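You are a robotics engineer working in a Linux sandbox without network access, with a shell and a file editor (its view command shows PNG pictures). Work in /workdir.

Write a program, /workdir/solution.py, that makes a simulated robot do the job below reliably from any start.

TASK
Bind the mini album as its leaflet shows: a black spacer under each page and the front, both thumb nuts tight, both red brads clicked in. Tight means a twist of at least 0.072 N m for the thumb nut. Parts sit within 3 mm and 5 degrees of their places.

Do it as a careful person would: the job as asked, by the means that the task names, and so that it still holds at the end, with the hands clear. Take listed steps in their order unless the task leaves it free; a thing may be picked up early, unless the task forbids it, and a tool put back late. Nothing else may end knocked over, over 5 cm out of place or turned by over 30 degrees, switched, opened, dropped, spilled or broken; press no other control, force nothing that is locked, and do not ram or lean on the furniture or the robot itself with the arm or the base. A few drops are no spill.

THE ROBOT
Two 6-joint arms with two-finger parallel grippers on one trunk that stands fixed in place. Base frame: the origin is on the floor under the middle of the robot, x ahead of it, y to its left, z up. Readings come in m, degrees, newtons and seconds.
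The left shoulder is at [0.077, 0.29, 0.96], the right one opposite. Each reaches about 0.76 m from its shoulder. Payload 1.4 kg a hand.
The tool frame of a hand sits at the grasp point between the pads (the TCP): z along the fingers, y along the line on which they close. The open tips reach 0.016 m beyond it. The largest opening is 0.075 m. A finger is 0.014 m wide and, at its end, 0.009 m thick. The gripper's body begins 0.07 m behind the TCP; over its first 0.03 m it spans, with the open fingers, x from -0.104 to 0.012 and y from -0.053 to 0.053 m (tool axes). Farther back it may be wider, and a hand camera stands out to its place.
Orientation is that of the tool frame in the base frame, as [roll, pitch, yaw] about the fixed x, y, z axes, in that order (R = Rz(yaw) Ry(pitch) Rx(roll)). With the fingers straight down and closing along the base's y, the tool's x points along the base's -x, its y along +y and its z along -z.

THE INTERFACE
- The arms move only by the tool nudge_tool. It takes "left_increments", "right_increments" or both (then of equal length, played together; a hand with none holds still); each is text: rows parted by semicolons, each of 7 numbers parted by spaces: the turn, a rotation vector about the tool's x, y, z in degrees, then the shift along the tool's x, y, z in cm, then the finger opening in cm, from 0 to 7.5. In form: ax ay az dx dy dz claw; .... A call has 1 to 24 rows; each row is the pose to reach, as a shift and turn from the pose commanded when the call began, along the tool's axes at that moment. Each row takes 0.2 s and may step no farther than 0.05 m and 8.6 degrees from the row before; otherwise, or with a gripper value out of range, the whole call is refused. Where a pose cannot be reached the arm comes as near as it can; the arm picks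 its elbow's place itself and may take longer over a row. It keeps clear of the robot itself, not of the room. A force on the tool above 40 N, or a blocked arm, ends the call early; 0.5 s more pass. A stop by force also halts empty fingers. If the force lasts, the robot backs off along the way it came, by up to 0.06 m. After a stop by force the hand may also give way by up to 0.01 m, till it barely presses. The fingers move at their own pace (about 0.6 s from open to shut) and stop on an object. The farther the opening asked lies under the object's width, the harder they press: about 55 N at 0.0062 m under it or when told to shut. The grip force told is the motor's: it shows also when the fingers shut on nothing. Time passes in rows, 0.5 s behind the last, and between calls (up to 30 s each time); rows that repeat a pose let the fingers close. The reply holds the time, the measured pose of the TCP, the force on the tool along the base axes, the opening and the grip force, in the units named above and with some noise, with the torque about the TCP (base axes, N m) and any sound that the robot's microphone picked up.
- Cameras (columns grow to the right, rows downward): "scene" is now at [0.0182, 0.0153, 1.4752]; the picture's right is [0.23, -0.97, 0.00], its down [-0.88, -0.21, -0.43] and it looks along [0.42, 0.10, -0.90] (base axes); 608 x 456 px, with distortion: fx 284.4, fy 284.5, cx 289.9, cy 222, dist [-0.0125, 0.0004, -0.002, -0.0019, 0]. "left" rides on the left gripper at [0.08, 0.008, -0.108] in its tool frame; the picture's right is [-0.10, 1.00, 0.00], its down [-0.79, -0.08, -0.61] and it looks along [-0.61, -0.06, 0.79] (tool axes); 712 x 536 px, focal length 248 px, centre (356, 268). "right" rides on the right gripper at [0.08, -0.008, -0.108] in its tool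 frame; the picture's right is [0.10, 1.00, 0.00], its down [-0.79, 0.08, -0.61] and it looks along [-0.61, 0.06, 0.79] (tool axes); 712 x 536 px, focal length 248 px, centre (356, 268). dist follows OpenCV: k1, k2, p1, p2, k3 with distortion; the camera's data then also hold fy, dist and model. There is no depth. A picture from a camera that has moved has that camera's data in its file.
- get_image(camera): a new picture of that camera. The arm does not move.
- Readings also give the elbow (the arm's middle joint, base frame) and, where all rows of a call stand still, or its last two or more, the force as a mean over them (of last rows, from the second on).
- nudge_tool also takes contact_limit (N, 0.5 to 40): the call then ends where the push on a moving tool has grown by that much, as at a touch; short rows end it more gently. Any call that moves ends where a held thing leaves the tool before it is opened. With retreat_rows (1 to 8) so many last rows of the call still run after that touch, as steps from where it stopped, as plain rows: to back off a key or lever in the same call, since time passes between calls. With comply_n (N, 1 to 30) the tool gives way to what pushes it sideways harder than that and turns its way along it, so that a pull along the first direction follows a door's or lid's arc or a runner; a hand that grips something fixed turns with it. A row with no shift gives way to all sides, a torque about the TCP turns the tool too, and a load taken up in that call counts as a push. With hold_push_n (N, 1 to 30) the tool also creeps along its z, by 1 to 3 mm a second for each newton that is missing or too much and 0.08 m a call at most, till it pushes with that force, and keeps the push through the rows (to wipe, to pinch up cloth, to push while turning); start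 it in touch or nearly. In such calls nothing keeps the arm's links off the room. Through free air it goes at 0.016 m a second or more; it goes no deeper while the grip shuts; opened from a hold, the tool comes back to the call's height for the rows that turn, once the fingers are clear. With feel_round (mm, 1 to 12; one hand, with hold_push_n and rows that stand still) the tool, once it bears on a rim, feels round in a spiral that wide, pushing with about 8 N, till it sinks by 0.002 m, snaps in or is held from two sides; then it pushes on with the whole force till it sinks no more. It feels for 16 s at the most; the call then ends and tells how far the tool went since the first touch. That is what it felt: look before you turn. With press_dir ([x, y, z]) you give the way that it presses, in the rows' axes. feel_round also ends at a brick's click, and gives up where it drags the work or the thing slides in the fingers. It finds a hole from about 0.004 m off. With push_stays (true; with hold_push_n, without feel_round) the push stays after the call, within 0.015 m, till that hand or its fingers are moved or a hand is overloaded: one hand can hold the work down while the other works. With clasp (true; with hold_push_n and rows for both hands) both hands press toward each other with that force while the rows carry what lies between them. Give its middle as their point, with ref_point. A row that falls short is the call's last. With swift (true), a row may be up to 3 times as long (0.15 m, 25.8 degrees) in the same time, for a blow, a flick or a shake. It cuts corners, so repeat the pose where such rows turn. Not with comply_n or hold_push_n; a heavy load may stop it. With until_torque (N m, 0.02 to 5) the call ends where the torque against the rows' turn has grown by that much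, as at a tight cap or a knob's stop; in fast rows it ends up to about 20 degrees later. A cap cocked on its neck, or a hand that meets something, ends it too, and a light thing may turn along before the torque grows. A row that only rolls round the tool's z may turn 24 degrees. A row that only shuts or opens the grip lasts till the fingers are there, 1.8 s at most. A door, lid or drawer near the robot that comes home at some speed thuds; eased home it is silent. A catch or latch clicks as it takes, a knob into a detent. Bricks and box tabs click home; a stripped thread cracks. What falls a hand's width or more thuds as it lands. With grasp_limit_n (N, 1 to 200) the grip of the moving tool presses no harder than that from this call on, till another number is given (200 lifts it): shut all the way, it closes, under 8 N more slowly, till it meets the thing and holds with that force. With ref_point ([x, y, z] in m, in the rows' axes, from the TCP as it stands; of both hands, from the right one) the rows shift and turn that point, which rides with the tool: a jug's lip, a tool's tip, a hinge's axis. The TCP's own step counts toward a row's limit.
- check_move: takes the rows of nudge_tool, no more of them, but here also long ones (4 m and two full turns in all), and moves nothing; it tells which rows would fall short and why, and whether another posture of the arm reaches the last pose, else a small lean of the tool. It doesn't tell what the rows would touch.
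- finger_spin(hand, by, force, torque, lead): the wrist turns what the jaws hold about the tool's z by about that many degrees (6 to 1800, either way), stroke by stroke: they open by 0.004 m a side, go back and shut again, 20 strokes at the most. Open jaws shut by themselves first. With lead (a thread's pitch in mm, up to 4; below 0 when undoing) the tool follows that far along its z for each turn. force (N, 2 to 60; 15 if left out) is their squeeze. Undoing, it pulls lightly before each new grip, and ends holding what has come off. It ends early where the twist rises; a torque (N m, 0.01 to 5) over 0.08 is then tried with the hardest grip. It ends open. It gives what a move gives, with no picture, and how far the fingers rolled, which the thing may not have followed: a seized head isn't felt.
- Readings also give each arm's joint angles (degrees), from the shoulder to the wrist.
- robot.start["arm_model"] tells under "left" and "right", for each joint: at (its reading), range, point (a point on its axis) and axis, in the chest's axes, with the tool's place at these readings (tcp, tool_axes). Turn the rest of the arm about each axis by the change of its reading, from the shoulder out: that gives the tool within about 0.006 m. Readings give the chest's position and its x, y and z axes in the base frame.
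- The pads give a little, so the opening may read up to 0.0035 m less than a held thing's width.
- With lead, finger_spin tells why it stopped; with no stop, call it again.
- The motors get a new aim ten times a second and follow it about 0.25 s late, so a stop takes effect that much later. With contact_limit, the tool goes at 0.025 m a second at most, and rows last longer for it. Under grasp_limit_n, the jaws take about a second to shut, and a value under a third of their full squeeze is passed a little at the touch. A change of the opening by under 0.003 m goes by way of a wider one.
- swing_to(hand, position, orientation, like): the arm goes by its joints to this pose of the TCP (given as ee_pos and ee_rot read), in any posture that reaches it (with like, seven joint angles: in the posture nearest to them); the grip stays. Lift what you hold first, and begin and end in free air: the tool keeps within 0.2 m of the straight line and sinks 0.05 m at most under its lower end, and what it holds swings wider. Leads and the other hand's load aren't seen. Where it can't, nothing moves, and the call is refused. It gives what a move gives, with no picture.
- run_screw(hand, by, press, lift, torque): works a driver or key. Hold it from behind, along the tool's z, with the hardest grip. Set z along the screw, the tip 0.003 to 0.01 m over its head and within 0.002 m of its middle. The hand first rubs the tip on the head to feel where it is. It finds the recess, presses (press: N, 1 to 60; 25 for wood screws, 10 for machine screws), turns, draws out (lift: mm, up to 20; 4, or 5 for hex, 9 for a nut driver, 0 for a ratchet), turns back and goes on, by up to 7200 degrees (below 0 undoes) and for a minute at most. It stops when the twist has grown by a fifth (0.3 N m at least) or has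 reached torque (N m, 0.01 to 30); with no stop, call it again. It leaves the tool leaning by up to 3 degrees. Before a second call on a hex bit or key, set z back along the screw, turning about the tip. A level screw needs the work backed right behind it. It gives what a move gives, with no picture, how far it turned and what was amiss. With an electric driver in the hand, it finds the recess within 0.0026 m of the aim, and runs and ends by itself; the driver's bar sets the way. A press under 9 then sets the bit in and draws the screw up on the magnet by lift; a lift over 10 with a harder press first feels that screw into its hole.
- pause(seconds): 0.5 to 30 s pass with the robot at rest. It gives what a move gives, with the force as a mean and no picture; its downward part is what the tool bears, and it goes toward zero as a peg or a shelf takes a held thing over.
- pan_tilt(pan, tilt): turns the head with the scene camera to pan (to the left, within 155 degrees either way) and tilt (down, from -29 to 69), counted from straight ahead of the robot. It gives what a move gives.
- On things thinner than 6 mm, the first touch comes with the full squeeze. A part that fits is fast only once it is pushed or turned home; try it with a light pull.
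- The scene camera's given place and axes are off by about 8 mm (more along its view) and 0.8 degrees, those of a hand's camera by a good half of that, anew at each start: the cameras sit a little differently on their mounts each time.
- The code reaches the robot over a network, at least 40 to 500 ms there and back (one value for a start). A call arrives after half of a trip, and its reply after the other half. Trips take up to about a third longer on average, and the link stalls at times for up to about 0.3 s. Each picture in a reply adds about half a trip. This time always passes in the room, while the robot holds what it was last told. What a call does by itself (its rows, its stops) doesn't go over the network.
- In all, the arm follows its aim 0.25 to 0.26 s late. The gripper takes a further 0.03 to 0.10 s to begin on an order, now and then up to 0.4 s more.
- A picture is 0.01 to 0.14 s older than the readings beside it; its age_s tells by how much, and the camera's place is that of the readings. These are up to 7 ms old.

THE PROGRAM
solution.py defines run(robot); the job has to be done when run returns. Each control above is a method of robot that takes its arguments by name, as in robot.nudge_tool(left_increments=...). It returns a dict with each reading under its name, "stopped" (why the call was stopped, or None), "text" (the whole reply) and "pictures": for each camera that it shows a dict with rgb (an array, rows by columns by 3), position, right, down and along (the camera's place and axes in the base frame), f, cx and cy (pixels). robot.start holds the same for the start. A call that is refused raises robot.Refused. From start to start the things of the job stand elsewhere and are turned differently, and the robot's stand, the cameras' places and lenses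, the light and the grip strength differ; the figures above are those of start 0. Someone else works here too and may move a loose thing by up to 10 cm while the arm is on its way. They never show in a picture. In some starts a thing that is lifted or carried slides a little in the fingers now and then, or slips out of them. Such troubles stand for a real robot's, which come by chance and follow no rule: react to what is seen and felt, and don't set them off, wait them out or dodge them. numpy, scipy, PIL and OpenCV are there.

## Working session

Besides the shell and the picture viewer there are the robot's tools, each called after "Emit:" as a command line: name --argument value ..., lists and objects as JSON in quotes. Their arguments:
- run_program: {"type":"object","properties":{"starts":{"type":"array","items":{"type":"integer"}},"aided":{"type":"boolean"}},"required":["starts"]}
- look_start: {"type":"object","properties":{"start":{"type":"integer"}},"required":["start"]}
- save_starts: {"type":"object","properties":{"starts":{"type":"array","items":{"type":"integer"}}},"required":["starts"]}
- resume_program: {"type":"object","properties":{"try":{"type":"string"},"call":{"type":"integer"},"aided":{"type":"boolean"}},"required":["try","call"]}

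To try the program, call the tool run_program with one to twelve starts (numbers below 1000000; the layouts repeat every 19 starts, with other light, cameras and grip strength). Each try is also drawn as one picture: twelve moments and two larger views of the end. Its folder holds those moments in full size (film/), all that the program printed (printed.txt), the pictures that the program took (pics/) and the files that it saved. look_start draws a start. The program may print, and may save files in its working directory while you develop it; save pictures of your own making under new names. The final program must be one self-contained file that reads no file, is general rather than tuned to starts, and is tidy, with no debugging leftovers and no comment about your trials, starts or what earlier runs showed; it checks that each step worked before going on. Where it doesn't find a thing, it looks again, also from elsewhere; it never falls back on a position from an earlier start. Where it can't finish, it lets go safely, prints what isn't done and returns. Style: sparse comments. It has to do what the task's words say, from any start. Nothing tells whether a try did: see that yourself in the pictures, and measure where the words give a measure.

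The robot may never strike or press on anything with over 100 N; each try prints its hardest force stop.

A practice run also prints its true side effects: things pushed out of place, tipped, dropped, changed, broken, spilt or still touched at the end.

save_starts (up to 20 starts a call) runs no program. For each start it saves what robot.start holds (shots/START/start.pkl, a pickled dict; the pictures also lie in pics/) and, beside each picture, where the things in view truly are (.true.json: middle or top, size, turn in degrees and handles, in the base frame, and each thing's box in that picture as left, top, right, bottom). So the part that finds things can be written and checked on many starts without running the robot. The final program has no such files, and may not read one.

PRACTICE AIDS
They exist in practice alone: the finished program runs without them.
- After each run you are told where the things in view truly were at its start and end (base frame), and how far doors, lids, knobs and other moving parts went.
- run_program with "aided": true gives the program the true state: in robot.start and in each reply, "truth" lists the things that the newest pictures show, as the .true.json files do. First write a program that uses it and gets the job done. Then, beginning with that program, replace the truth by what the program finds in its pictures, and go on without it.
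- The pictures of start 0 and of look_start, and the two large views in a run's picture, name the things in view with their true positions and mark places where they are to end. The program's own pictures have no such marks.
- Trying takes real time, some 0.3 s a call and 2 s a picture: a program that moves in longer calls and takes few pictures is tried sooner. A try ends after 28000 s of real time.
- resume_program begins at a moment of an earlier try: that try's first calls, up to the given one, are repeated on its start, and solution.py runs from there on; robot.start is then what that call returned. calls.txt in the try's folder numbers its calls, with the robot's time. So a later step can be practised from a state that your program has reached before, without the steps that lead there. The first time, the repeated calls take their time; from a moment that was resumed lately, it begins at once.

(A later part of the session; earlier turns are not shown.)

```bash
cd /workdir && cat x13.py an134.sh && sed -n 395,503p src/b_vision.py
```

```text
def _patch(job, start):
    _S['cap'] = 1150
    rng = np.random.default_rng(int(abs(start['left_ee_pos'][0]) * 1e4 + abs(start['right_ee_pos'][1]) * 1e5))
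    fit0 = job.fit_part
    def fit_part(part):
        if not job.done and len(job.todo) > 10:
            t = job.todo; job.todo = [t[0], t[9], t[12], t[13]]
        fit0(part)
    job.fit_part = fit_part
    job.true_up = lambda: None
    set0 = job.set_in
    def set_in(arm, knob, goal, rim, swing):
        n = getattr(knob, 'dropped', 0)
        if knob.name != 'brad' or n >= 2: return set0(arm, knob, goal, rim, swing)
        knob.dropped = n + 1
        if not n: knob.first = arm.tool()
        else:
            job.travel(arm, above(goal, 14 * MM) @ inv(arm.held)); job.check(arm, knob)
        k = int(rng.integers(4, 24))
        arm.rise(job.album[2, 3] + 68 * MM)
        a, b = knob.first.copy(), goal @ inv(arm.held); a[2, 3] = b[2, 3] = job.album[2, 3] + 70 * MM
        way = between(a, b, 20)
        arm.go(arm.drawn_in(way[min(k, 19) - 2]), tries=1)
        if k > 19: arm.go(above(goal, 20 * MM) @ inv(arm.held), tries=1)
        arm.claw = 30 * MM
        try: arm.go(arm.drawn_in(way[min(k, 19)]), tries=1)
        except Trouble: pass
        arm.grip(0)
        print('DROP', k, round(_S['t']), end='; '); _p('==== DROP', k)
        raise Trouble('.')
    job.set_in = set_in
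    size0 = job.size_up
    def size_up(brad):
        _S['patches'] = []
        r = size0(brad)
        pickle.dump(_S['patches'], open('patch%04d.pkl' % _S['t'], 'wb'))
        return r
    job.size_up = size_up
_red0 = red_patch
def red_patch(view, point):
    r = _red0(view, point); _p('  patch o%03d' % view.num, point / MM, [f[:3, 3] / MM for h, f in r])
    _S['patches'].append((dict(view.picture, rgb=view.raw.astype('u1')), view.camera, view.grey, view.hidden, point, _S.get('true')))
    return r
def _truth(things):
    L = [t for t in (things['things'] if isinstance(things, dict) else things) if t['name'] == 'berry brad']
    _S['true'] = L
    if L and _S['job'].todo and _S['job'].todo[0].loose: _p('TRUE', ' | '.join('%s y%.0f t%.0f' % (np.array(t['centre']) * 1000, t['yaw'], t['tilt']) for t in L))
#!/bin/bash
# an134.sh RUN maxlines [skip]
n=$(grep -n "==== DROP" runs/$1/trace.txt | head -1 | cut -d: -f1)
tail -n +$n runs/$1/trace.txt | grep "DROP\|SIZED\|plan ->\|TROUBLE\|SETDOWN\|enter ->\|find ->\|grip -> w 1[0-9].* f [345]\|grip -> w 0.* f [345]\|sight_knob -> False\|TRUE" | awk '{k=$0; sub(/^ *[0-9]+ +/,"",k)} k ~ /^TRUE/ {if (k==last) next; last=k} /go TROUBLE/ {next} {print}' | sed 's/  */ /g; s/\[ /[/g; s/ \]/]/g; s/ yaw 0.0 lean 0.0//' | cut -c1-130 | tail -n +${3:-1} | head -$2
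def tipped(view, shapes, T, heading):
    """Fits a small thing that may have tipped sideways between fingers that point along a heading."""
    pivot = level(apply(T, shapes[0].points).mean(0), heading)
    model = placed(shapes, inv(pivot) @ T)
    starts = [pivot @ pose(turn=(lean * DEG, 0, 0)) for lean in (0, -15, 15)]
    found = best_of(fit(view, model, start, spread(.4, 1, 8, .1), (3, 3, 2, 1.5)) for start in starts)
    found = fit(view, model, found.T, spread(.4, 1, 8, .1) * (1, 1, 1, 2, .2, 1), (3, 2, 2, 1.5))
    return found._replace(T=found.T @ inv(pivot) @ T)


def centred(points):
    """The hull of flat points, centred and brought to an area of 1; also its middle and its size."""
    hull = cv2.convexHull(np.float32(points))
    m = cv2.moments(hull)
    middle, size = np.array([m['m10'], m['m01']]) / max(m['m00'], 1e-6), max(m['m00'], 1e-6) ** .5
    return np.float32((hull[:, 0] - middle) / size), middle, size


def red_patch(view, point):
    """The nearest red patch of a brad's size, if any: its outline, and a frame in its middle that faces the camera."""
    frame, ticks = facing(view, point), np.arange(-30, 30, .25)
    rgb, seen = view.sample(view.project(apply(frame, np.dstack(np.meshgrid(ticks, ticks, 0)) * MM)))
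    redness, disc = rgb @ (1, -2, 1) * seen, cv2.getStructuringElement(cv2.MORPH_ELLIPSE, (13, 13))
    red = cv2.morphologyEx(np.uint8(redness > np.maximum(.5 * cv2.dilate(redness, disc), .13)), cv2.MORPH_CLOSE, disc)
    contours, _ = cv2.findContours(red, cv2.RETR_EXTERNAL, cv2.CHAIN_APPROX_SIMPLE)
    patches = [patch for patch in (centred(ticks[c[:, 0]]) for c in contours) if 8.5 < patch[2] < 16 and abs(patch[0]).max() < .8]
    patches.sort(key=lambda patch: norm(patch[1]))
    return [(hull, frame @ pose((*middle * MM, 0))) for hull, middle, _ in patches[:1]]


def crossing(frames):
    """Where the frames' lines of sight come nearest to each other, and by how much they miss that point."""
    across = [np.eye(3) - .999 * np.outer(T[:3, 2], T[:3, 2]) for T in frames]
    point = np.linalg.solve(sum(across), sum(A @ T[:3, 3] for A, T in zip(across, frames)))
    return point, max(norm(apply(inv(T), point)[:2]) for T in frames)


def brad_likeness(view, hull, frame, T):
    """How well a patch's outline, and the brass beside it, bear out a brad that is turned like T."""
    turn = (inv(frame) @ T)[:3, :3]
    head, middle, size = centred(brad_model()[0].points @ turn[:2].T / MM)
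    pin = np.outer((-2.5, -3.2, -4), turn[:2, 2]) - middle
    shows = np.array([turn[2, 2] > 0 or cv2.pointPolygonTest(head, tuple(p / size), False) < 0 for p in pin])
    rgb, seen = view.sample(view.project(apply(frame, np.c_[pin, np.zeros(3)] * MM))[None])
    brass = np.mean((has_hue(rgb, 'brass') - .25) * seen * shows)
    return cv2.intersectConvexConvex(hull, head)[0] + .04 * brass


def table_round(view, shapes, T):
    """Near 1 where bare table shows round a thing, as it does not round a picture of it."""
    way = np.c_[np.cos(ALL_ROUND), np.sin(ALL_ROUND), 0 * ALL_ROUND]
    ring = way / abs(way).max(1)[:, None] * (np.ptp(shapes[0].points, axis=0) / 2 + 14 * MM)
    rgb, seen = view.sample(view.project(apply(T, ring))[None])
    grey = norm((tone(rgb[seen]) - view.tones['table']) * (.7, 1, 1), axis=-1) < .8
    return np.clip((grey.sum() + 1) / (seen.sum() + 1) / .4, .15, 1)


def spot(view, shapes, centre, radius, count, on_table):
    """Places where a thing may lie, each with its merit."""
    size = np.ptp(shapes[0].points, axis=0)
    lift = shapes[0].points[:, 2].max() / 2
    yaws, step = (np.arange(0, 360, 9) * DEG, 3 * MM) if size[0] > 1.5 * size[1] else ([0], 2 * MM)
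    matches = search(view, shapes, centre + (0, 0, lift), radius, yaws, 8 * count, step, 34 * MM)
    matches = [(score * (table_round(view, shapes, T) if on_table else 1), T) for score, T in matches]
    places = []
    for score, T in sorted(matches, key=lambda match: -match[0])[:count]:
        found = fit(view, shapes, moved(T, (0, 0, -lift)), spread(5, 2, .3, 5), (5, 4, 3, 2, 1.5))
        places.append((score * found.score * (.15 + agreement(view, shapes, found.T)), found.T))
    return places


def measure(view, shapes, guess, radius=0.0, turn=12):
    """A fit from the guess, or from the best match within radius and so many degrees of it."""
    if radius:
        yaws = yaw_of(guess) + np.arange(-turn, turn + 1, 4) * DEG
        guess = search(view, shapes, guess[:3, 3], radius, yaws)[0][1] @ inv(level(guess[:3, 3], yaw_of(guess))) @ guess
        guess = fit(view, shapes, guess, spread(6, 8, 3, 4), (12, 10, 8, 6, 4, 3)).T
    return fit(view, shapes, guess, spread(3, 3, 1.5, 2), (7, 5, 4, 3, 2, 1.5))


def settle(view, shapes, found):
    """Tries a fit again from close by, since it may have caught on an edge next to the right one."""
    for shift in np.vstack([np.diag([3.5, 3.5, 5]), -np.diag([3.5, 3.5, 5])])[[0, 3, 1, 4, 2, 5]] * MM:
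        if .4 < found.score < .95:
            other = fit(view, shapes, found.T @ pose(shift), spread(3, 3, 1.5, 2), (4, 3, 2, 1.5))
            found = other if other.score > found.score + .03 and other.seen > .85 * found.seen else found
    return found


def find_aslant(view, shapes, centre, radius):
    """Poses near centre of a flat thing that may lean on something, best first."""
    leans = np.array([(0, 0, 0), (14, 0, 0), (-14, 0, 0), (0, 14, 0), (0, -14, 0)]) * DEG
    places = []
    for _, T in search(view, shapes, centre, radius, ALL_ROUND, 4, 3 * MM, 25 * MM):
        starts = [T @ flip @ pose(turn=lean) for flip in FLIPS for lean in leans]
        found = best_of(fit(view, shapes, start, spread(8, 12, 10, 6), (14, 11, 8, 6, 4, 3, 2)) for start in starts)
        found = settle(view, shapes, measure(view, shapes, found.T))
        places.append((found.score * agreement(view, shapes, found.T) * (found.seen > 100), found.T))
    return [T for merit, T in sorted(places, key=lambda place: -place[0]) if merit > .55]


def face_up(view, shapes, T):
    """Whether a page's raised picture shows; true of things that have none."""
    marks = [s for s in shapes if s.colour == 'photo']
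    return not marks or fit(view, marks, T, spread(.5, .5, .5, .5), (2, 1.5)).score > .2


def best_of(fits):
    return max(fits, key=lambda f: f.score)
```

```bash
cd /workdir && sed -n 294,520p src/d_task.py
```

```text
    def plumb(self, eye):
        """The overview tells the album's distance poorly; a hand's camera, from well above, tells it better."""
        for arm in reversed(self.arms):
            with suppress(Trouble):
                self.use(arm)
                view = self.hover(arm, above(self.album, 135 * MM)[:3, 3], arm.bearing(self.album), 0)
                found = best_of(self.match_album(view, self.album @ flip) for flip in FLIPS)
                if found.score > GOOD:
                    ray = self.album[:3, 3] - eye
                    return self.set_album(moved(self.album, ray * (found.T - self.album)[2, 3] / ray[2]))

    def survey(self, view, name, middle, radius, least, on_album=False):
        """Looks for the missing parts of a name in a view, on the table or else on the album."""
        missing = [part for part in self.left(name) if part.T is None]
        if not missing:
            return
        missing = missing[:1] if missing[0].loose else missing
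        in_block = name == 'brad' and not missing[0].loose
        self.hide_knobs(view)
        if not on_album:
            view.hide(self.album_model(), self.album)
        for part in self.todo:
            if part.T is not None and not (in_block and part.name == name):
                view.hide(part.shapes[:1], part.T)
        shapes, count = (block_model(len(self.left(name))), 1) if in_block else (missing[0].shapes, len(missing))
        height = self.album[2, 3] + self.height + PANEL * MM if on_album else self.table + missing[0].height
        places = spot(view, shapes, np.r_[middle, height], radius, count + 3, not on_album)
        places = [(merit * .4 ** sum(apart(T, R) < 35 * MM for R in missing[0].refuted), T) for merit, T in places]
        places = sorted(places, key=lambda place: -place[0])[:count]
        places = [T for merit, T in places if merit > max(least, .4 * places[0][0])]
        if in_block and places:
            self.set_block(places[0], 8 * MM)
        for part, T in zip(missing * (not in_block), sorted(places, key=lambda T: -T[0, 3])):
            if isinstance(part, Knob):
                part.put(T, 10 * MM, 3 * MM)
            else:
                part.T = part.home = level(T[:3, 3], yaw_of(T))

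    def set_block(self, T, doubt):
        """Places the brads' block, and with it the brads: the nearer one first."""
        self.block = level(T[:3, 3], yaw_of(T))
        brads = self.left('brad')
        places = [self.block @ pose((x * MM, 0, 0)) for x in (-BLOCK_X, BLOCK_X)[:len(brads)]]
        for brad, place in zip(brads, sorted(places, key=lambda T: norm(T[:2, 3] - self.arms[0].points[0, :2]))):
            brad.put(place, doubt, doubt / 2)

    def scan(self, part, middle, radius, on_album=False):
        """Looks for a missing part round a place, with the camera of the nearer hand if it gets there."""
        if part.T is not None:
            return
        for arm in self.nearest(middle):
            bearing = arm.bearing(level((*middle, 0), 0))
            room = np.clip((norm(middle - arm.points[0, :2]) - .26) / .09, -.5, 1)
            place = np.r_[middle - .09 * room * np.array([np.cos(bearing), np.sin(bearing)]), self.table + .16]
            try:
                self.use(arm)
                arm.claw = OPEN
                view = self.hover(arm, place, bearing, 25 * DEG * max(room, 0))
            except Trouble as trouble:
                print(trouble)
                continue
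            self.survey(view, part.name, middle, radius, .15, on_album)
            return

    def find_fallen(self, sheet, turn):
        """Looks steeply down on the place where a sheet fell, and on those round it."""
        others = [other for other in self.laid_out() if other.name == sheet.name]
        for shift in np.array([(0, 0), (-70, 0), (0, 80), (0, -80), (70, 0)]) * MM:
            middle = level((*sheet.fell + shift, self.table + 18 * MM), 0)
            arm = self.nearest(middle[:2, 3])[0]
            self.use(arm)
            arm.claw = OPEN
            view = self.hover(arm, middle[:3, 3] + (0, 0, .1), arm.bearing(middle) + turn, 0)
            for T in find_aslant(view, sheet.shapes, middle[:3, 3], .1):
                x, y, z = apply(inv(self.album), T[:3, 3]) / MM
                floor = self.height / MM - 1 if abs(x) < HALF_LENGTH and abs(y) < 38 else -HOLDER_DEPTH - 6
                lies = lean_of(T) < (45 if sheet.strip else 60) * DEG and floor < z < POST + 12
                if lies and not any(other.may_be(T) for other in others):
                    sheet.T = T
                    return

    def find(self, part, attempt):
        """Looks for a missing part where it fell or lay, on the album, and then all over the table."""
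        album = self.album[:2, 3]
        if part.fell is not None and isinstance(part, Sheet):
            return self.find_fallen(part, (0, 0, 35, -35)[attempt % 4] * DEG)
        part.loose |= part.name == 'brad' and attempt > 2
        if part.fell is not None:
            self.scan(part, part.fell, .14)
        if part.loose or part.fell is not None:
            self.scan(part, album, .09, True)
        for middle in np.linspace(part.refuted[-1][:2, 3], album, 3) if part.refuted else ():
            self.scan(part, middle, .14)
        if part.T is None and len(part.refuted) < 4:
            self.survey(self.overview().balance(self.album[:3, 3], .25), part.name, album, .42, .05)
        for shift in ((.2, -.1), (0, -.2), (.1, .1), (-.1, .15), (-.05, .28), (-.13, -.1)):
            self.scan(part, album + shift, .16)

    def lose(self, part):
        part.refuted.append(part.T)
        part.T = None

    # ------------------------------------------------------------ measuring

    def match_album(self, view, guess):
        """The album in a view of an arm whose errors are not yet known."""
        model = self.album_model()
        found = measure(view, model, guess, 50 * MM)
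        for lift in (18, -18, 36, -36):
            if found.score < GOOD + .1:
                found = best_of([found, measure(view, model, above(guess, lift * MM), 50 * MM)])
        return settle(view, model, found)

    def calibrate(self, arm):
        """Views of the album from several sides tell the arm's errors."""
        self.use(arm)
        arm.claw = OPEN
        bearing = arm.bearing(self.album)
        views = []
        for ahead, aside, height, turn, tilt in ((0, 0, 120, 0, 0), (-20, 40, 90, 75, 15), (60, 0, 95, 0, 25),
                                                 (-20, -40, 90, -75, 15), (-40, 0, 85, 0, 0)):
            place = apply(level(self.album[:3, 3], bearing), np.array([ahead, aside, height]) * MM)
            views.append(self.hover(arm, place, bearing + turn * DEG, tilt * DEG))
        flips = FLIPS[:1] if any(a.calibrated for a in self.arms) else FLIPS
        first = best_of(self.match_album(views[0], self.album @ flip) for flip in flips)
        shift = (first.T - self.album)[:3, 3] * (first.score > GOOD)
        if first.score > GOOD + .15:
            flips = [flip for flip in flips if abs(wrap(yaw_of(first.T) - yaw_of(self.album @ flip))) < 90 * DEG]
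        trials = [[self.match_album(view, moved(self.album @ flip, shift)) for view in views] for flip in flips]
        side = int(np.argmax([sum(f.score for f in fits) for fits in trials]))
        good = [(view, found) for view, found in zip(views, trials[side]) if found.score > GOOD]
        if len(good) < 3 or not arm.seat_camera(views):
            return
        self.album = self.album @ flips[side]
        for view, found in good:
            arm.forget(0)
            arm.learn(view, found, self.album)
        arm.calibrated, arm.grey = True, np.median([view.grey for view in views], axis=0)

    def sight_album(self, arm, view):
        model = self.album_model()
        found = settle(view, model, fit(view, model, self.album, spread(3, 3, .3, .4), (7, 5, 4, 3, 2, 1.5)))
        if found.score < GOOD and found.seen > 200:
            found = best_of([found, settle(view, model, measure(view, model, self.album, 15 * MM, 4))])
        good = found.score > GOOD - .1 and (found.seen > 200 or norm((found.T - self.album)[:3, 3]) < 4 * MM)
        if good:
            arm.learn(view, found, self.album)
        return good

    def recognise(self, view, shapes, guess, tries):
        """The true pose of a long part near the guess, sought within growing radii, turns and other heights."""
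        for radius, turn, lift in tries:
            flips = FLIPS if radius else FLIPS[:1]
            found = best_of(measure(view, shapes, above(guess @ flip, lift * MM), radius * MM, turn) for flip in flips)
            if found.score > GOOD and found.seen > 80 and agreement(view, shapes, found.T) > .6:
                return settle(view, shapes, found).T
        return None

    def sight(self, arm, sheet, tries):
        view = arm.look(self.table)
        if self.height and apart(sheet.T, self.album) > 70 * MM:
            view.hide(self.album_model(), self.album)
        found = self.recognise(view, sheet.shapes, sheet.T, tries)
        if found is not None:
            flipped = sheet.strip and abs(wrap(yaw_of(found) - yaw_of(sheet.T))) > 90 * DEG
            sheet.T = found @ HALF_TURN if flipped else found
            if not face_up(view, sheet.shapes, found):
                raise Trouble('the %s lies face down' % sheet.name)
        return found is not None

    def sight_held(self, arm, part):
        """Measures how the part sits in the fingers, and gives the view with the part masked."""
        view = arm.look(self.table)
        if abs(arm.width - part.width) > 5 * MM:
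            raise Trouble('the %s is not in the fingers' % part.name)
        guess = arm.tool() @ arm.held
        if isinstance(part, Knob):
            sunk, _ = lock_on(view, part.shapes, guess, upward(-7 * MM, 3 * MM))
            found = fit(view, part.shapes, sunk, spread(.1, 1, .3, .1), (3, 2, 1.5))
            slip = found.T[2, 3] - guess[2, 3]
            if abs(slip) > MM:
                arm.held = inv(arm.tool()) @ above(guess, slip)
            if part.name == 'brad' and arm.width > part.width - .5 * MM:     # askew, it holds the fingers apart
                found = tipped(view, part.shapes, sunk, yaw_of(arm.tool()))
                if lean_of(inv(guess) @ found.T) > 11 * DEG:
                    arm.held = inv(arm.tool()) @ found.T
        else:
            found = measure(view, part.shapes, guess)
            for x, angle in ((0, 6), (0, -6), (6, 0), (-6, 0), (0, 14), (0, -14), (12, 0), (-12, 0)):
                if found.score < GOOD + .05:
                    found = best_of([found, measure(view, part.shapes, guess @ pose((x * MM, 0, 0), (0, angle * DEG, 0)))])
            as_expected = np.all(abs(twist(inv(guess) @ found.T)) < spread(4, 4, 4, 4))
            if found.score < GOOD - (.25 if as_expected else .1):
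                raise Trouble('the %s is not seen in the fingers' % part.name)
            arm.held = inv(arm.tool()) @ found.T
        view.hide(part.shapes, found.T)
        return view

    def check(self, arm, part):
        return self.sight_album(arm, self.sight_held(arm, part))

    # ------------------------------------------------------------ handling

    def reach(self, arm, target, across, below, over):
        def there():
            off = (arm.tool() - target)[:3, 3]
            return norm(off[:2]) < across and -below < off[2] < over

        arm.go(target, tries=8, until=there)
        arm.relax()

    def seize(self, arm, part, target=None):
        """Shuts the fingers on a part, anew if the hand has crept up or down from its target meanwhile."""
        wary = isinstance(part, Sheet) and target is None       # a poor grip, shut all the way, would turn a sheet over
        for again in range(4):
            if again:
                arm.grip(part.opening)
                self.reach(arm, target, 1.5 * MM, MM, MM)
            arm.grip(part.width - 5.5 * MM if wary else 0, 50)
            if wary and abs(arm.width - part.width) < 4 * MM:
                arm.grip(0)
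            if part.name == 'spacer' and EMPTY < arm.width < ON_EDGE:
                arm.held = inv(arm.tool()) @ part.T
                raise Trouble('the spacer has turned on edge')
            if abs(arm.width - part.width) > 4 * MM:
                arm.grip(part.opening)
                return False
```

```bash
cd /workdir && sed -n 60,316p src/c_motion.py
```

```text
        self.calibrated = self.parked = self.clicked = False
        self.held = self.grey = None
        self.sense(start)
        self.mount = inv(self.read) @ camera_of(start['pictures'][side])

    def chain(self, q):
        """The tool's pose at joint angles q, and its Jacobian."""
        angles = (q - self.zero)[:, None, None]
        frames = np.eye(4) + np.sin(angles) * self.screws + (1 - np.cos(angles)) * self.screws @ self.screws
        for k in range(1, 6):
            frames[k] = frames[k - 1] @ frames[k]
        T = frames[5] @ self.home
        axes = (frames[:, :3, :3] @ self.axes[..., None])[..., 0].T
        arms = T[:3, 3:] - (frames[:, :3, :3] @ self.points[..., None])[..., 0].T - frames[:, :3, 3].T
        return T, np.vstack([axes[[1, 2, 0]] * arms[[2, 0, 1]] - axes[[2, 0, 1]] * arms[[1, 2, 0]], axes])

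    def nominal(self, q):
        return self.chain(q)[0]

    def actual(self, q, errors=None):
        e = self.errors if errors is None else errors
        q = q + e[:6]
        q[1:4] += e[6:9] * self.chain(q)[1][2, 1:4]
        T = self.nominal(q) @ pose(e[12:15], e[15:18])
        T[:3, :3] = pose(turn=e[21:24])[:3, :3] @ T[:3, :3]
        return moved(T, e[9:12] + e[18:21])

    def link(self):
        return self.q - np.eye(6)[0] * PLAY * self.lag

    def tool(self):
        return self.actual(self.link())

    def solve(self, target, seed=None, model=None):
        """Joint angles for a pose of the tool, or None if it is out of reach."""
        model = model or self.actual
        q = self.guess(target) if seed is None else seed
        for _ in range(16):
            T = model(q)
            miss = np.r_[target[:3, 3] - T[:3, 3], turn_of(target @ T.T)]
            if norm(miss) < 3e-5:
                return q
            J = self.chain(q)[1]
            step = np.linalg.solve(J.T @ J + 1e-6 * np.eye(6), J.T @ miss)
            q = np.clip(q + step * min(1, .5 / abs(step).max()), self.low, self.high)
        return None

    def bearing(self, T):
        return np.arctan2(*(T[1::-1, 3] - self.points[0, 1::-1]))

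    def guess(self, target):
        def bearings(T):
            return self.bearing(T), wrap(np.arctan2(-T[0, 1], T[1, 1]) - self.bearing(T))

        q = np.array([0, 45, 85, 45, 90, 0]) * DEG
        change = np.subtract(bearings(target), bearings(self.nominal(q)))
        q[[0, 5]] += wrap(change) * np.sign(self.axes[[0, 5], 2])
        return np.clip(q, self.low, self.high)

    def ease(self, target, width=OPEN, clear=8 * MM):
        """How far (in degrees) a pose keeps from the joints' limits; negative if it cannot be taken."""
        q = self.solve(target)
        if q is None:
            return -1.0
        for T in (moved(target, -self.errors[9:12]), self.nominal(q)):
            x, _, z = apply(inv(self.chest) @ T, hand_points(width)).T
            if np.maximum(x - PLATE_EDGE, z - PLATE_TOP).min() < clear:
                return -1.0
        room = np.minimum(q - self.low, self.high - q) / DEG
        return min(room.min(), 2 * (q[2] - BENT) / DEG)

    def inward(self, T):
        return -np.array([np.cos(self.bearing(T)), np.sin(self.bearing(T)), 0])

    def drawn_in(self, target):
        """A far pose, drawn toward the shoulder by as much as it takes to keep the elbow bent."""
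        far = norm((target[:3, 3] - self.points[0])[:2]) > .35
        for shift in np.arange(0, 60 * far, 4) * MM:
            T = moved(target, shift * self.inward(target))
            q = self.solve(T)
            if q is not None and q[2] > BENT:
                return T
        return target

    def sense(self, reply):
        turn = Rotation.from_euler('xyz', reply[self.side + '_ee_rot'], degrees=True).as_rotvec()
        read = pose(reply[self.side + '_ee_pos'], turn)
        q = np.radians(reply[self.side + '_joint angles'])[JOINTS]
        finer = self.solve(read, q, self.nominal)
        q = q if finer is None or abs(finer - q).max() > .5 * DEG else finer
        way = twist(inv(self.read) @ read)
        self.forget(np.exp(-norm(way[:3]) / .08 - norm(way[3:]) / .5))
        self.lag = np.clip(self.lag + (q[0] - self.q[0]) / PLAY, -1, 1)
        self.slack = slack_after(self.slack, q - self.q)
        self.q, self.read, self.reply = q, read, reply
        self.width = reply[self.side + '_gripper_width']
        for word in re.findall('snap|click|pop', ' '.join(re.findall('heard:.*', reply['text']))):
            self.clicked = word != 'pop'

    def forget(self, keep):
        fade = np.r_[np.ones(18), np.full(6, keep)]
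        fresh = np.r_[np.full(6, (.05 * DEG) ** 2 * (1 - keep)), np.zeros(12), PASSING ** 2 * (1.03 - keep ** 2)]
        self.errors = self.errors * fade
        self.doubt = self.doubt * np.outer(fade, fade) + np.diag(fresh)

    def send(self, rows, **options):
        """Plays poses given in the tool's frame."""
        text = ';'.join(' '.join('%.4f' % v for v in (*turn_of(T) / DEG, *T[:3, 3] * 100, self.claw * 100)) for T in rows)
        try:
            self.sense(self.robot.nudge_tool(**{self.side + '_increments': text}, **options))
        except self.robot.Refused as refusal:
            raise Trouble('a move was refused: %s' % refusal)
        if self.reply['stopped']:
            self.load = np.zeros(6)
            raise Trouble('the %s arm was stopped: %s' % (self.side, self.reply['stopped']))

    def command(self):
        """The joints' present aim, from which the next rows count; under load it lies beyond what the tool touches."""
        return self.q + self.slack * FRICTION + self.load

    def bearing_down(self, q, force):
        """How far the joints' aim has to lie beyond q for a downward push."""
        return -force * self.chain(q)[1][2] / STIFFNESS

    def step(self, goal, pace, straight=True):
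        """One call toward the link angles `goal`, making up for friction and play."""
        change = goal - self.link()
        goal = motors_for(goal, self.link(), self.q)
        begin = self.command()
        aim = goal + slack_after(self.slack, goal - self.q) * FRICTION
        if norm(self.chain(self.q)[1][:3] @ change) < 2 * MM:
            aim -= .2 * (aim - begin + self.load)
        first, last = self.nominal(begin), self.nominal(aim)
        way = [self.nominal(begin + t * (aim - begin)) for t in np.linspace(0, 1, 9)]
        angle = max(norm(turn_of(inv(a) @ b)) for a, b in zip(way, way[1:])) * 8
        count = int(np.ceil(max(norm((last - first)[:3, 3]) / pace, angle / (7 * DEG), 1e-3)))
        speeds = np.r_[.5, np.ones(count - 1), .35, .15] if count > 1 or norm((last - first)[:3, 3]) > 3 * MM else np.ones(1)
        rows = []
        for t in (np.cumsum(speeds) / speeds.sum())[:24]:
            T = self.nominal(begin + t * (aim - begin))
            if straight:
                T[:3, 3] = first[:3, 3] + t * (last - first)[:3, 3]
            rows.append(inv(first) @ T)
        self.load = np.zeros(6)
        self.send(rows)

    def miss(self, target):
        off = twist(inv(target) @ self.tool())
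        return max(norm(off[:3]), norm(off[3:]) * .05)

    def angles(self, target, seed=None):
        goal = self.solve(target, seed)
        if goal is None:
            raise Trouble('a pose is out of reach')
        return goal

    def go(self, target, within=4 * MM, pace=35 * MM, tries=5, until=None):
        goal, short = self.angles(target), np.zeros(6)
        for _ in range(tries):
            self.step(goal, pace)
            if 'at its end' in self.reply['text']:
                self.step(goal, pace, straight=False)
            push = self.reply[self.side + '_wrist_force'][2]
            if push > 5.5:
                self.load = self.bearing_down(self.q, push)
            if push > 5.5 or (until() if until else self.miss(target) < within):
                break
            if 'out of reach' in self.reply['text'] and self.miss(target) > max(within, 6 * MM):
                raise Trouble('the %s arm falls short of a pose' % self.side)
            before, short = short, goal - self.link()
            first, second = (self.chain(self.q)[1][:3] @ np.c_[before, short]).T
            if norm(first) < 30 * MM and first @ second > (4 * MM) ** 2:
                self.load = before + short
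                break

    def play(self, path, forces=0.0, **options):
        """Follows poses, one a row, bearing down with the given forces."""
        first = self.nominal(self.command())
        link, motor, slack = self.link(), self.q, self.slack
        rows = []
        for k, (target, force) in enumerate(zip(path, np.broadcast_to(forces, len(path))), 1):
            link, before = self.angles(target, link), link
            motor, before = motors_for(link, before, motor), motor
            slack = slack_after(slack, motor - before)
            aim = motor + slack * FRICTION + self.bearing_down(motor, force) + max(1 - k / 3, 0) * self.load
            rows.append(inv(first) @ self.nominal(aim))
        self.send(rows, **options)
        self.load = aim - self.q - self.slack * FRICTION

    def press(self, target, force, rows=8):
        self.play(between(self.tool(), target, rows), np.linspace(0, force, rows))

    def feel(self, contact, sway, force, phase, ease_off):
        """Sinks to the pose where what is held catches, and bears down more and more while it sways two ways."""
        start = 2.5 * MM * ease_off
        path = between(self.tool(), above(contact, start), 3)
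        for k in range(1, 22):
            swing = np.sin(phase + 2 * np.pi * k / np.array([5, 14])) @ sway * min(1, k / 2, (21 - k) / 2)
            path.append(above(moved(contact, swing), start * max(1 - k / 6, 0)))
        self.play(path, force * np.clip((np.arange(24) - 8) / 14, 0 if ease_off else .25, 1))

    def relax(self):
        if norm(self.chain(self.q)[1][:3] @ self.load) > MM:
            self.step(self.link(), 8 * MM)

    def rise(self, height):
        """Up to a height, as far as the arm reaches."""
        for gap in np.arange(height - self.tool()[2, 3], 3 * MM, -5 * MM):
            target = self.drawn_in(above(self.tool(), gap))
            if self.solve(target) is not None:
                self.go(target, tries=1, pace=20 * MM)
                break

    def grip(self, width, force=None):
        self.claw = float(np.clip(width, 0, OPEN))
        aim = self.command()
        self.send([np.eye(4)] * 2, **({'grasp_limit_n': force} if force else {}))
        self.load += aim - self.command()

    def look(self, table):
        tool = self.tool()
        view = View(self.robot.get_image(camera=self.side)['pictures'][self.side], tool @ self.mount)
        view.link = self.link()
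        view.hide(gripper_model(self.width), tool)
        return view.balance(np.r_[tool[:2, 3], table], .15, self.grey)

    def learn(self, view, found, known):
        """A thing known to be at `known` was found elsewhere: that is the arm's own error (a Kalman step)."""
        relative = inv(view.camera) @ found.T
        noise = 5 * inv(found.info + np.diag(spread(50, 50, 30, 30) ** -2)) + np.diag(spread(.15, .25, .1, .05) ** 2)

        def offset(errors):
            return twist(inv(known) @ self.actual(view.link, errors) @ self.mount @ relative)

        errors = self.errors
        for again in range(3):
            here = offset(errors)
            H = np.stack([offset(errors + d) - here for d in np.eye(len(errors)) * 1e-5], 1) / 1e-5
            news = here + H @ (self.errors - errors)
            surprise = news @ np.linalg.solve(H @ self.doubt @ H.T + noise, news)
            if surprise > 25 and not again:
                self.doubt[18:, 18:] += np.diag(PASSING ** 2) * surprise / 12
            gain = self.doubt @ H.T @ inv(H @ self.doubt @ H.T + noise)
            errors = self.errors - gain @ news
        self.errors, self.doubt = errors, self.doubt - gain @ H @ self.doubt
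        view.camera = self.actual(view.link) @ self.mount

    def seat_camera(self, views):
        """Finds the camera's true seat on the hand from the open fingers, which stand out in the mean of the views."""
        mean = View(dict(views[0].picture, rgb=np.mean([v.raw for v in views], axis=0)), self.mount)
        fingers = placed(gripper_model(OPEN), inv(self.mount))
        starts = [self.mount @ pose(shift * MM) for shift in np.vstack([np.diag([7, 7, 12]), np.diag([-7, -7, -12])])]
        found = best_of(fit(mean, fingers, T, spread(5, 8, .4, .4), (14, 12, 10, 7, 5, 3, 2, 1.5)) for T in [self.mount] + starts)
        if found.score < .8:
            return False
        self.mount = self.mount @ inv(found.T) @ self.mount
        return True
```

```bash
cd /workdir && ./an134.sh 038_start2 70
```

```text
 184 ==== DROP 15
 184 click_in TROUBLE .
 185 grip -> w 0.0 f 40.8
 188 TRUE [453. -4. 753.] y142 t91 | [667. -43. 757.] y-140 t0
 194 find -> [436.2 -4.9 762.]
 201 TRUE [453. -4. 753.] y142 t91
 207 size_up -> ==== SIZED True [456.9 12.1 741.6] lean 90 yaw 54
 207 plan -> brad w14 cost 38 left grip [-0. -0. 18.] tilt 0
 207 plan -> brad w14 cost 38 left grip [-0. -0. 18.] tilt 0
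 220 TRUE [453. -4. 753.] y142 t91 | [667. -43. 757.] y-140 t0
 222 TRUE [452. -2. 752.] y137 t91 | [667. -43. 757.] y-140 t0
 228 TRUE [449. 0. 753.] y143 t91 | [667. -43. 757.] y-140 t0
 236 grip -> w 13.3 f 54.8
 238 set_down ==== SETDOWN
 246 TRUE [377. -33. 785.] y150 t41
 248 TRUE [377. -32. 775.] y151 t41 | [667. -43. 757.] y-140 t0
 265 TRUE [379. -31. 773.] y145 t44 | [667. -43. 757.] y-140 t0
 274 size_up -> ==== SIZED True [386.6 -15.6 759.1] lean 42 yaw 0
 274 plan -> brad w14 cost 21 right grip [0. 0. 24.] tilt 8
 274 plan -> brad w14 cost 21 right grip [0. 0. 24.] tilt 8
 289 grip -> w 12.9 f 54.6
 298 TRUE [331. -3. 779.] y-120 t6 | [667. -43. 757.] y-140 t0
 305 grip -> w 0.1 f 40.1
 305 ==== DROP 17
 305 click_in TROUBLE .
 306 grip -> w 0.1 f 39.9
 316 TRUE [420. 11. 753.] y31 t180
 316 find -> [413.7 35. 747.5]
 323 TRUE [420. 11. 753.] y31 t180 | [667. -43. 757.] y-140 t0
 329 TRUE [420. 11. 753.] y31 t180
 329 size_up -> ==== SIZED True [425. 27.4 739.3] lean 180 yaw 143
 329 plan -> None
 329 plan -> brad w14 cost 16 left grip [-0. -0. 18.] tilt 0
 339 TRUE [420. 11. 753.] y31 t180 | [667. -43. 757.] y-140 t0
 345 grip -> w 13.2 f 55.4
 347 set_down ==== SETDOWN
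 352 TRUE [371. -29. 784.] y37 t179 | [667. -43. 757.] y-140 t0
 354 TRUE [372. -29. 775.] y37 t179 | [667. -43. 757.] y-140 t0
 370 TRUE [373. -30. 775.] y37 t180 | [667. -43. 757.] y-140 t0
 381 size_up -> ==== SIZED True [379.4 -14.2 760.2] lean 180 yaw 222
 381 plan -> brad w14 cost 46 left grip [-3. -3. 19.] tilt -22
 381 plan -> brad w14 cost 46 left grip [-3. -3. 19.] tilt -22
 394 TRUE [373. -30. 775.] y37 t180
 394 sight_knob -> False [379.4 -14.2 760.2] sd [10. 10. 5.]
 407 TRUE [373. -30. 775.] y37 t180 | [667. -43. 757.] y-140 t0
 407 find -> [377.3 -17.5 762.7]
 413 TRUE [373. -30. 775.] y37 t180
 420 size_up -> ==== SIZED True [379.3 -14.1 760.2] lean 180 yaw 222
 420 plan -> brad w14 cost 46 left grip [-3. -3. 19.] tilt -22
 420 plan -> brad w14 cost 46 left grip [-3. -3. 19.] tilt -22
 433 sight_knob -> False [379.3 -14.1 760.2] sd [10. 10. 5.]
 446 TRUE [373. -30. 775.] y37 t180 | [667. -43. 757.] y-140 t0
 450 find -> [611.4 -134.1 748.]
 456 TRUE [373. -30. 775.] y37 t180
 456 size_up -> ==== SIZED False [611.4 -134.1 748.] lean 180 yaw 222
 472 TRUE [373. -30. 775.] y37 t180 | [667. -43. 757.] y-140 t0
 475 find -> [541.7 -224.1 747.8]
 478 size_up -> ==== SIZED False [541.7 -224.1 747.8] lean 180 yaw 222
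 496 find -> [634.7 -168. 747.]
 500 size_up -> ==== SIZED False [634.7 -168. 747.] lean 180 yaw 222
 519 find -> [582.8 -236.6 747.6]
 523 size_up -> ==== SIZED False [582.8 -236.6 747.6] lean 180 yaw 222
 541 find -> [634.9 -167.6 746.8]
 545 size_up -> ==== SIZED False [634.9 -167.6 746.8] lean 180 yaw 222
 564 find -> [606.2 -140.4 747.5]
 568 size_up -> ==== SIZED False [606.2 -140.4 747.5] lean 180 yaw 222
 611 TRUE [373. -30. 775.] y37 t180
 611 find -> None
 624 TRUE [373. -30. 775.] y37 t180 | [667. -43. 757.] y-140 t0
 652 TRUE [373. -30. 775.] y37 t180
```

```bash
cd /workdir && for s in 3 6; do echo "--- $s"; ./an134.sh 038_start$s 60; done; cat src/z_debug.py | sed -n 1,186p | grep -n "sight_knob\|size_up\|SIZED" 
```

```text
--- 3
 213 ==== DROP 10
 213 click_in TROUBLE .
 225 TRUE [440. -14. 753.] y35 t180 | [655. -52. 757.] y-140 t0
 225 find -> [442.9 -12.3 756.7]
 238 size_up -> ==== SIZED True [447.7 -5.4 749.6] lean 180 yaw 217
 238 plan -> None
 238 plan -> brad w14 cost 15 right grip [-1. -1. 19.] tilt 15
 247 sight_knob -> False [447.7 -5.4 749.6] sd [10. 10. 5.]
 263 find -> [549.3 -231.9 756.7]
 269 size_up -> ==== SIZED False [549.3 -231.9 756.7] lean 180 yaw 217
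 279 find -> [606.2 -172.1 756.2]
 284 size_up -> ==== SIZED False [606.2 -172.1 756.2] lean 180 yaw 217
 294 find -> [576.4 -140.8 756.7]
 298 size_up -> ==== SIZED False [576.4 -140.8 756.7] lean 180 yaw 217
 308 find -> [507.9 -218.9 757.2]
 312 size_up -> ==== SIZED False [507.9 -218.9 757.2] lean 180 yaw 217
 349 find -> None
 357 find -> [571.5 -142.4 756.4]
 362 size_up -> ==== SIZED False [571.5 -142.4 756.4] lean 180 yaw 217
 400 find -> None
 435 find -> None
 470 find -> None
 505 find -> None
--- 6
 230 ==== DROP 13
 230 click_in TROUBLE .
 231 grip -> w 0.1 f 36.8
 235 TRUE [485. -16. 751.] y-108 t44 | [661. -130. 757.] y-120 t0
 235 find -> [486.5 -14.8 747.5]
 249 size_up -> ==== SIZED True [492.6 -10.6 736.9] lean 42 yaw 348
 249 plan -> brad w14 cost 32 right grip [0. -0. 24.] tilt 8
 249 plan -> brad w14 cost 32 right grip [0. -0. 24.] tilt 8
 260 TRUE [486. -18. 751.] y-108 t44 | [661. -130. 757.] y-120 t0
 272 grip -> w 0.0 f 38.4
 279 TRUE [472. -12. 751.] y-58 t44 | [661. -130. 757.] y-120 t0
 292 size_up -> ==== SIZED True [476.9 -5.2 736.] lean 42 yaw 162
 292 plan -> None
 292 plan -> brad w14 cost 23 left grip [-1. 0. 19.] tilt 15
 316 grip -> w 13.6 f 51.1
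 318 set_down ==== SETDOWN
 325 TRUE [372. -35. 781.] y-129 t44 | [661. -130. 757.] y-120 t0
 327 TRUE [373. -35. 773.] y-129 t45 | [661. -130. 757.] y-120 t0
 346 TRUE [373. -36. 773.] y-130 t44 | [661. -130. 757.] y-120 t0
 357 size_up -> ==== SIZED True [380.8 -28.6 758.2] lean 42 yaw 96
 357 plan -> brad w14 cost 22 right grip [-0. 0. 24.] tilt 8
 357 plan -> brad w14 cost 22 right grip [-0. 0. 24.] tilt 8
 381 grip -> w 0.0 f 37.4
 388 TRUE [365. -31. 774.] y-127 t91 | [661. -130. 757.] y-120 t0
 399 size_up -> ==== SIZED True [370.7 -23.6 758.8] lean 90 yaw 138
 399 plan -> brad w14 cost 36 right grip [-4. 3. 19.] tilt 25
 399 plan -> brad w14 cost 36 right grip [-4. 3. 19.] tilt 25
 415 grip -> w 13.1 f 51.3
 417 set_down ==== SETDOWN
 423 TRUE [374. -33. 791.] y-148 t43 | [661. -130. 757.] y-120 t0
 426 TRUE [373. -32. 776.] y-148 t43 | [661. -130. 757.] y-120 t0
 440 TRUE [411. -35. 774.] y159 t91 | [661. -130. 757.] y-120 t0
 451 size_up -> ==== SIZED True [416.3 -26. 759.3] lean 90 yaw 72
 451 plan -> None
 451 plan -> brad w14 cost 66 right grip [0. -0. 18.] tilt 0
 461 sight_knob -> False [416.3 -26. 759.3] sd [10. 10. 5.]
 471 find -> [414.3 -29.2 761.6]
 485 size_up -> ==== SIZED True [417.6 -26.6 759.5] lean 90 yaw 78
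 485 plan -> None
 485 plan -> brad w14 cost 62 right grip [0. -0. 18.] tilt 0
 495 sight_knob -> False [417.6 -26.6 759.5] sd [10. 10. 5.]
 515 find -> [544.8 -248.7 746.9]
 521 size_up -> ==== SIZED False [544.8 -248.7 746.9] lean 90 yaw 78
 532 find -> [622.9 -189.7 746.4]
 537 size_up -> ==== SIZED False [622.9 -189.7 746.4] lean 90 yaw 78
 549 find -> [598.5 -157. 747.]
 553 size_up -> ==== SIZED False [598.5 -157. 747.] lean 90 yaw 78
 576 find -> [515. -226.5 747.7]
 581 size_up -> ==== SIZED False [515. -226.5 747.7] lean 90 yaw 78
 622 find -> None
 660 find -> None
 698 find -> None
 737 find -> None
 775 find -> None
126:_wrap(Job, 'sight_knob', lambda s, r, arm, k, *a: '%s %s sd %s' % (r, _xyz(k.T), np.sqrt(np.diag(k.doubt)) * 1000), nest=False)
136:_wrap(Job, 'size_up', lambda s, r, k: '==== SIZED %s %s lean %d yaw %.0f' % (r, _xyz(k.T), k.lean, k.yaw / DEG), lambda s, k: _xyz(k.T))
```

```bash
cd /workdir && for s in 4 5 7 8; do echo "--- $s"; ./an134.sh 038_start$s 22; done; grep -n "def gauge" -A22 src/b_vision.py; grep -n "def lock_on" -A18 src/b_vision.py;  grep -n "def brad_model" -A8 src/b_vision.py; grep -n "def resting" -B4 -A10 src/b_vision.py
```

```text
--- 4
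 229 ==== DROP 7
 229 click_in TROUBLE .
 234 TRUE [530. -1. 766.] y-144 t0 | [645. -39. 757.] y-144 t0
 234 find -> [548.8 0.9 762.]
 250 size_up TROUBLE the left arm falls short of a pose
 250 click_in TROUBLE the left arm falls short of a pose
 269 size_up TROUBLE the left arm falls short of a pose
 269 click_in TROUBLE the left arm falls short of a pose
 288 size_up TROUBLE the left arm falls short of a pose
 288 click_in TROUBLE the left arm falls short of a pose
 309 size_up TROUBLE the left arm falls short of a pose
 309 click_in TROUBLE the left arm falls short of a pose
 328 size_up TROUBLE the left arm falls short of a pose
 328 click_in TROUBLE the left arm falls short of a pose
 347 size_up TROUBLE the left arm falls short of a pose
 347 click_in TROUBLE the left arm falls short of a pose
 376 size_up -> ==== SIZED True [548.2 0.3 771.7] lean 0 yaw 0
 376 plan -> brad w14 cost 17 left grip [-3. 2. 19.] tilt 25
 379 click_in TROUBLE the left arm falls short of a pose
 407 find -> [612.4 -129.2 763.7]
 416 size_up -> ==== SIZED False [612.4 -129.2 763.7] lean 0 yaw 0
 427 find -> [548.8 0.3 762.2]
--- 5
 207 ==== DROP 5
 207 click_in TROUBLE .
 211 TRUE [616. -43. 753.] y-135 t0 | [721. -94. 757.] y-141 t0
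 211 find -> [612.2 -52.4 755.3]
 215 TRUE [616. -43. 753.] y-135 t0
 225 size_up TROUBLE the right arm falls short of a pose
 225 click_in TROUBLE the right arm falls short of a pose
 244 size_up TROUBLE the right arm falls short of a pose
 244 click_in TROUBLE the right arm falls short of a pose
 260 size_up TROUBLE the right arm falls short of a pose
 260 click_in TROUBLE the right arm falls short of a pose
 278 size_up TROUBLE the right arm falls short of a pose
 278 click_in TROUBLE the right arm falls short of a pose
 297 size_up TROUBLE the right arm falls short of a pose
 297 click_in TROUBLE the right arm falls short of a pose
 315 size_up TROUBLE the right arm falls short of a pose
 315 click_in TROUBLE the right arm falls short of a pose
 333 size_up TROUBLE the right arm falls short of a pose
 333 click_in TROUBLE the right arm falls short of a pose
 351 size_up TROUBLE the right arm falls short of a pose
 351 click_in TROUBLE the right arm falls short of a pose
 370 size_up TROUBLE the right arm falls short of a pose
--- 7
 189 ==== DROP 4
 189 click_in TROUBLE .
 190 grip -> w 0.0 f 36.6
 193 TRUE [626. -58. 753.] y-109 t0 | [724. -89. 757.] y-113 t0
 193 find -> [617.5 -58.1 755.1]
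 197 TRUE [681. -134. 753.] y44 t91 | [724. -89. 757.] y-113 t0
 197 size_up -> ==== SIZED False [617.5 -58.1 755.1] lean 0 yaw 0
 200 TRUE [684. -137. 753.] y44 t91 | [724. -89. 757.] y-113 t0
 200 find -> [674.5 -132.1 754.8]
 214 size_up TROUBLE the right arm falls short of a pose
 214 click_in TROUBLE the right arm falls short of a pose
 231 size_up TROUBLE the right arm falls short of a pose
 231 click_in TROUBLE the right arm falls short of a pose
 245 size_up TROUBLE the right arm falls short of a pose
 245 click_in TROUBLE the right arm falls short of a pose
 262 size_up TROUBLE the right arm falls short of a pose
 262 click_in TROUBLE the right arm falls short of a pose
 277 size_up TROUBLE the right arm falls short of a pose
 277 click_in TROUBLE the right arm falls short of a pose
 294 size_up TROUBLE the right arm falls short of a pose
 294 click_in TROUBLE the right arm falls short of a pose
 310 size_up TROUBLE the right arm falls short of a pose
--- 8
 238 ==== DROP 5
 238 click_in TROUBLE .
 242 TRUE [585. -41. 747.] y-122 t0 | [694. -85. 757.] y-128 t0
 242 find -> [583.6 -52.7 750.5]
 255 size_up TROUBLE the right arm falls short of a pose
 255 click_in TROUBLE the right arm falls short of a pose
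 272 size_up TROUBLE the right arm falls short of a pose
 272 click_in TROUBLE the right arm falls short of a pose
 290 size_up TROUBLE the right arm falls short of a pose
 290 click_in TROUBLE the right arm falls short of a pose
 307 size_up TROUBLE the right arm falls short of a pose
 307 click_in TROUBLE the right arm falls short of a pose
 325 size_up TROUBLE the right arm falls short of a pose
 325 click_in TROUBLE the right arm falls short of a pose
 343 size_up TROUBLE the right arm falls short of a pose
 343 click_in TROUBLE the right arm falls short of a pose
 359 size_up TROUBLE the right arm falls short of a pose
 359 click_in TROUBLE the right arm falls short of a pose
 376 size_up TROUBLE the right arm falls short of a pose
 376 click_in TROUBLE the right arm falls short of a pose
 394 size_up TROUBLE the right arm falls short of a pose
 394 click_in TROUBLE the right arm falls short of a pose
383:def gauge(view, shapes, T):
384-    """Measures a small thing's direction, and its distance by its size; also gives the share that has its hue."""
385-    middle = apply(T, shapes[0].points).mean(0)
386-    frame = facing(view, middle)
387-    guess, share = lock_on(view, shapes, T, sideways(6 * MM) @ frame[:3, :3].T)
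388-    starts = [moved(frame, (guess - T)[:3, 3]) @ pose((0, 0, depth * MM)) for depth in (0, -9, 9)]
389-    fits = [fit(view, placed(shapes, inv(frame) @ T), start, spread(2, 8, .2, .1), (3, 3, 2, 1.5, 1.5)) for start in starts]
390-    best = best_of(fits)
391-    place = np.mean([f.T[:3, 3] for f in fits if f.score > best.score - .06], axis=0)
392-    return best._replace(T=moved(T, place - middle)), share
393-
394-
395-def tipped(view, shapes, T, heading):
396-    """Fits a small thing that may have tipped sideways between fingers that point along a heading."""
397-    pivot = level(apply(T, shapes[0].points).mean(0), heading)
398-    model = placed(shapes, inv(pivot) @ T)
399-    starts = [pivot @ pose(turn=(lean * DEG, 0, 0)) for lean in (0, -15, 15)]
400-    found = best_of(fit(view, model, start, spread(.4, 1, 8, .1), (3, 3, 2, 1.5)) for start in starts)
401-    found = fit(view, model, found.T, spread(.4, 1, 8, .1) * (1, 1, 1, 2, .2, 1), (3, 2, 2, 1.5))
402-    return found._replace(T=found.T @ inv(pivot) @ T)
403-
404-
405-def centred(points):
348:def lock_on(view, shapes, T, shifts):
349-    """The shifted pose at which a small coloured thing covers most of its hue, and the share that it covers."""
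350-    points = apply(T, shapes[0].points)
351-    mask = np.zeros_like(view.hidden)
352-    fill_hull(mask, view.project(points))
353-    inside = np.argwhere(mask)[:, ::-1]
354-    if len(inside) < 12:
355-        return T, 0.0
356-    inside = inside[np.linspace(0, len(inside) - 1, min(len(inside), 400)).astype(int)]
357-    moves = view.project(points.mean(0) + shifts) - view.project(points.mean(0))
358-    rgb, seen = view.sample(inside + moves[:, None])
359-    like = has_hue(rgb, shapes[0].colour)
360-    k = ((like - .5) * seen).sum(1).argmax()
361-    return moved(T, shifts[k]), (like * seen)[k].sum() / max(seen[k].sum(), len(inside) / 4)
362-
363-
364-def sideways(radius):
365-    ticks = np.linspace(-radius, radius, 19)
366-    return np.array([(x, y, 0) for x in ticks for y in ticks])
90:def brad_model():
91-    return [shape(lathe(0, 0, [(7.1, 0), (7.1, 8), (4.6, BRAD_HEIGHT)]), 'red')]
92-
93-
94-def resting(lean, yaw=0.0):
95-    """A leaning brad's pose in a level frame that lies under the middle of its head."""
96-    T = level((0, 0, 0), yaw) @ pose(turn=(0, lean * DEG, 0))
97-    return moved(T, -np.r_[apply(T, HEAD)[:2], apply(T, brad_model()[0].points)[:, 2].min()])
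98-
90-def brad_model():
91-    return [shape(lathe(0, 0, [(7.1, 0), (7.1, 8), (4.6, BRAD_HEIGHT)]), 'red')]
92-
93-
94:def resting(lean, yaw=0.0):
95-    """A leaning brad's pose in a level frame that lies under the middle of its head."""
96-    T = level((0, 0, 0), yaw) @ pose(turn=(0, lean * DEG, 0))
97-    return moved(T, -np.r_[apply(T, HEAD)[:2], apply(T, brad_model()[0].points)[:, 2].min()])
98-
99-
100-def block_model(brads):
101-    pegs = [s for x in (-BLOCK_X, BLOCK_X)[:brads] for s in placed(brad_model(), pose((x * MM, 0, 0)))]
102-    return plate(40, 15, BLOCK, 'pine') + pegs
103-
104-
```

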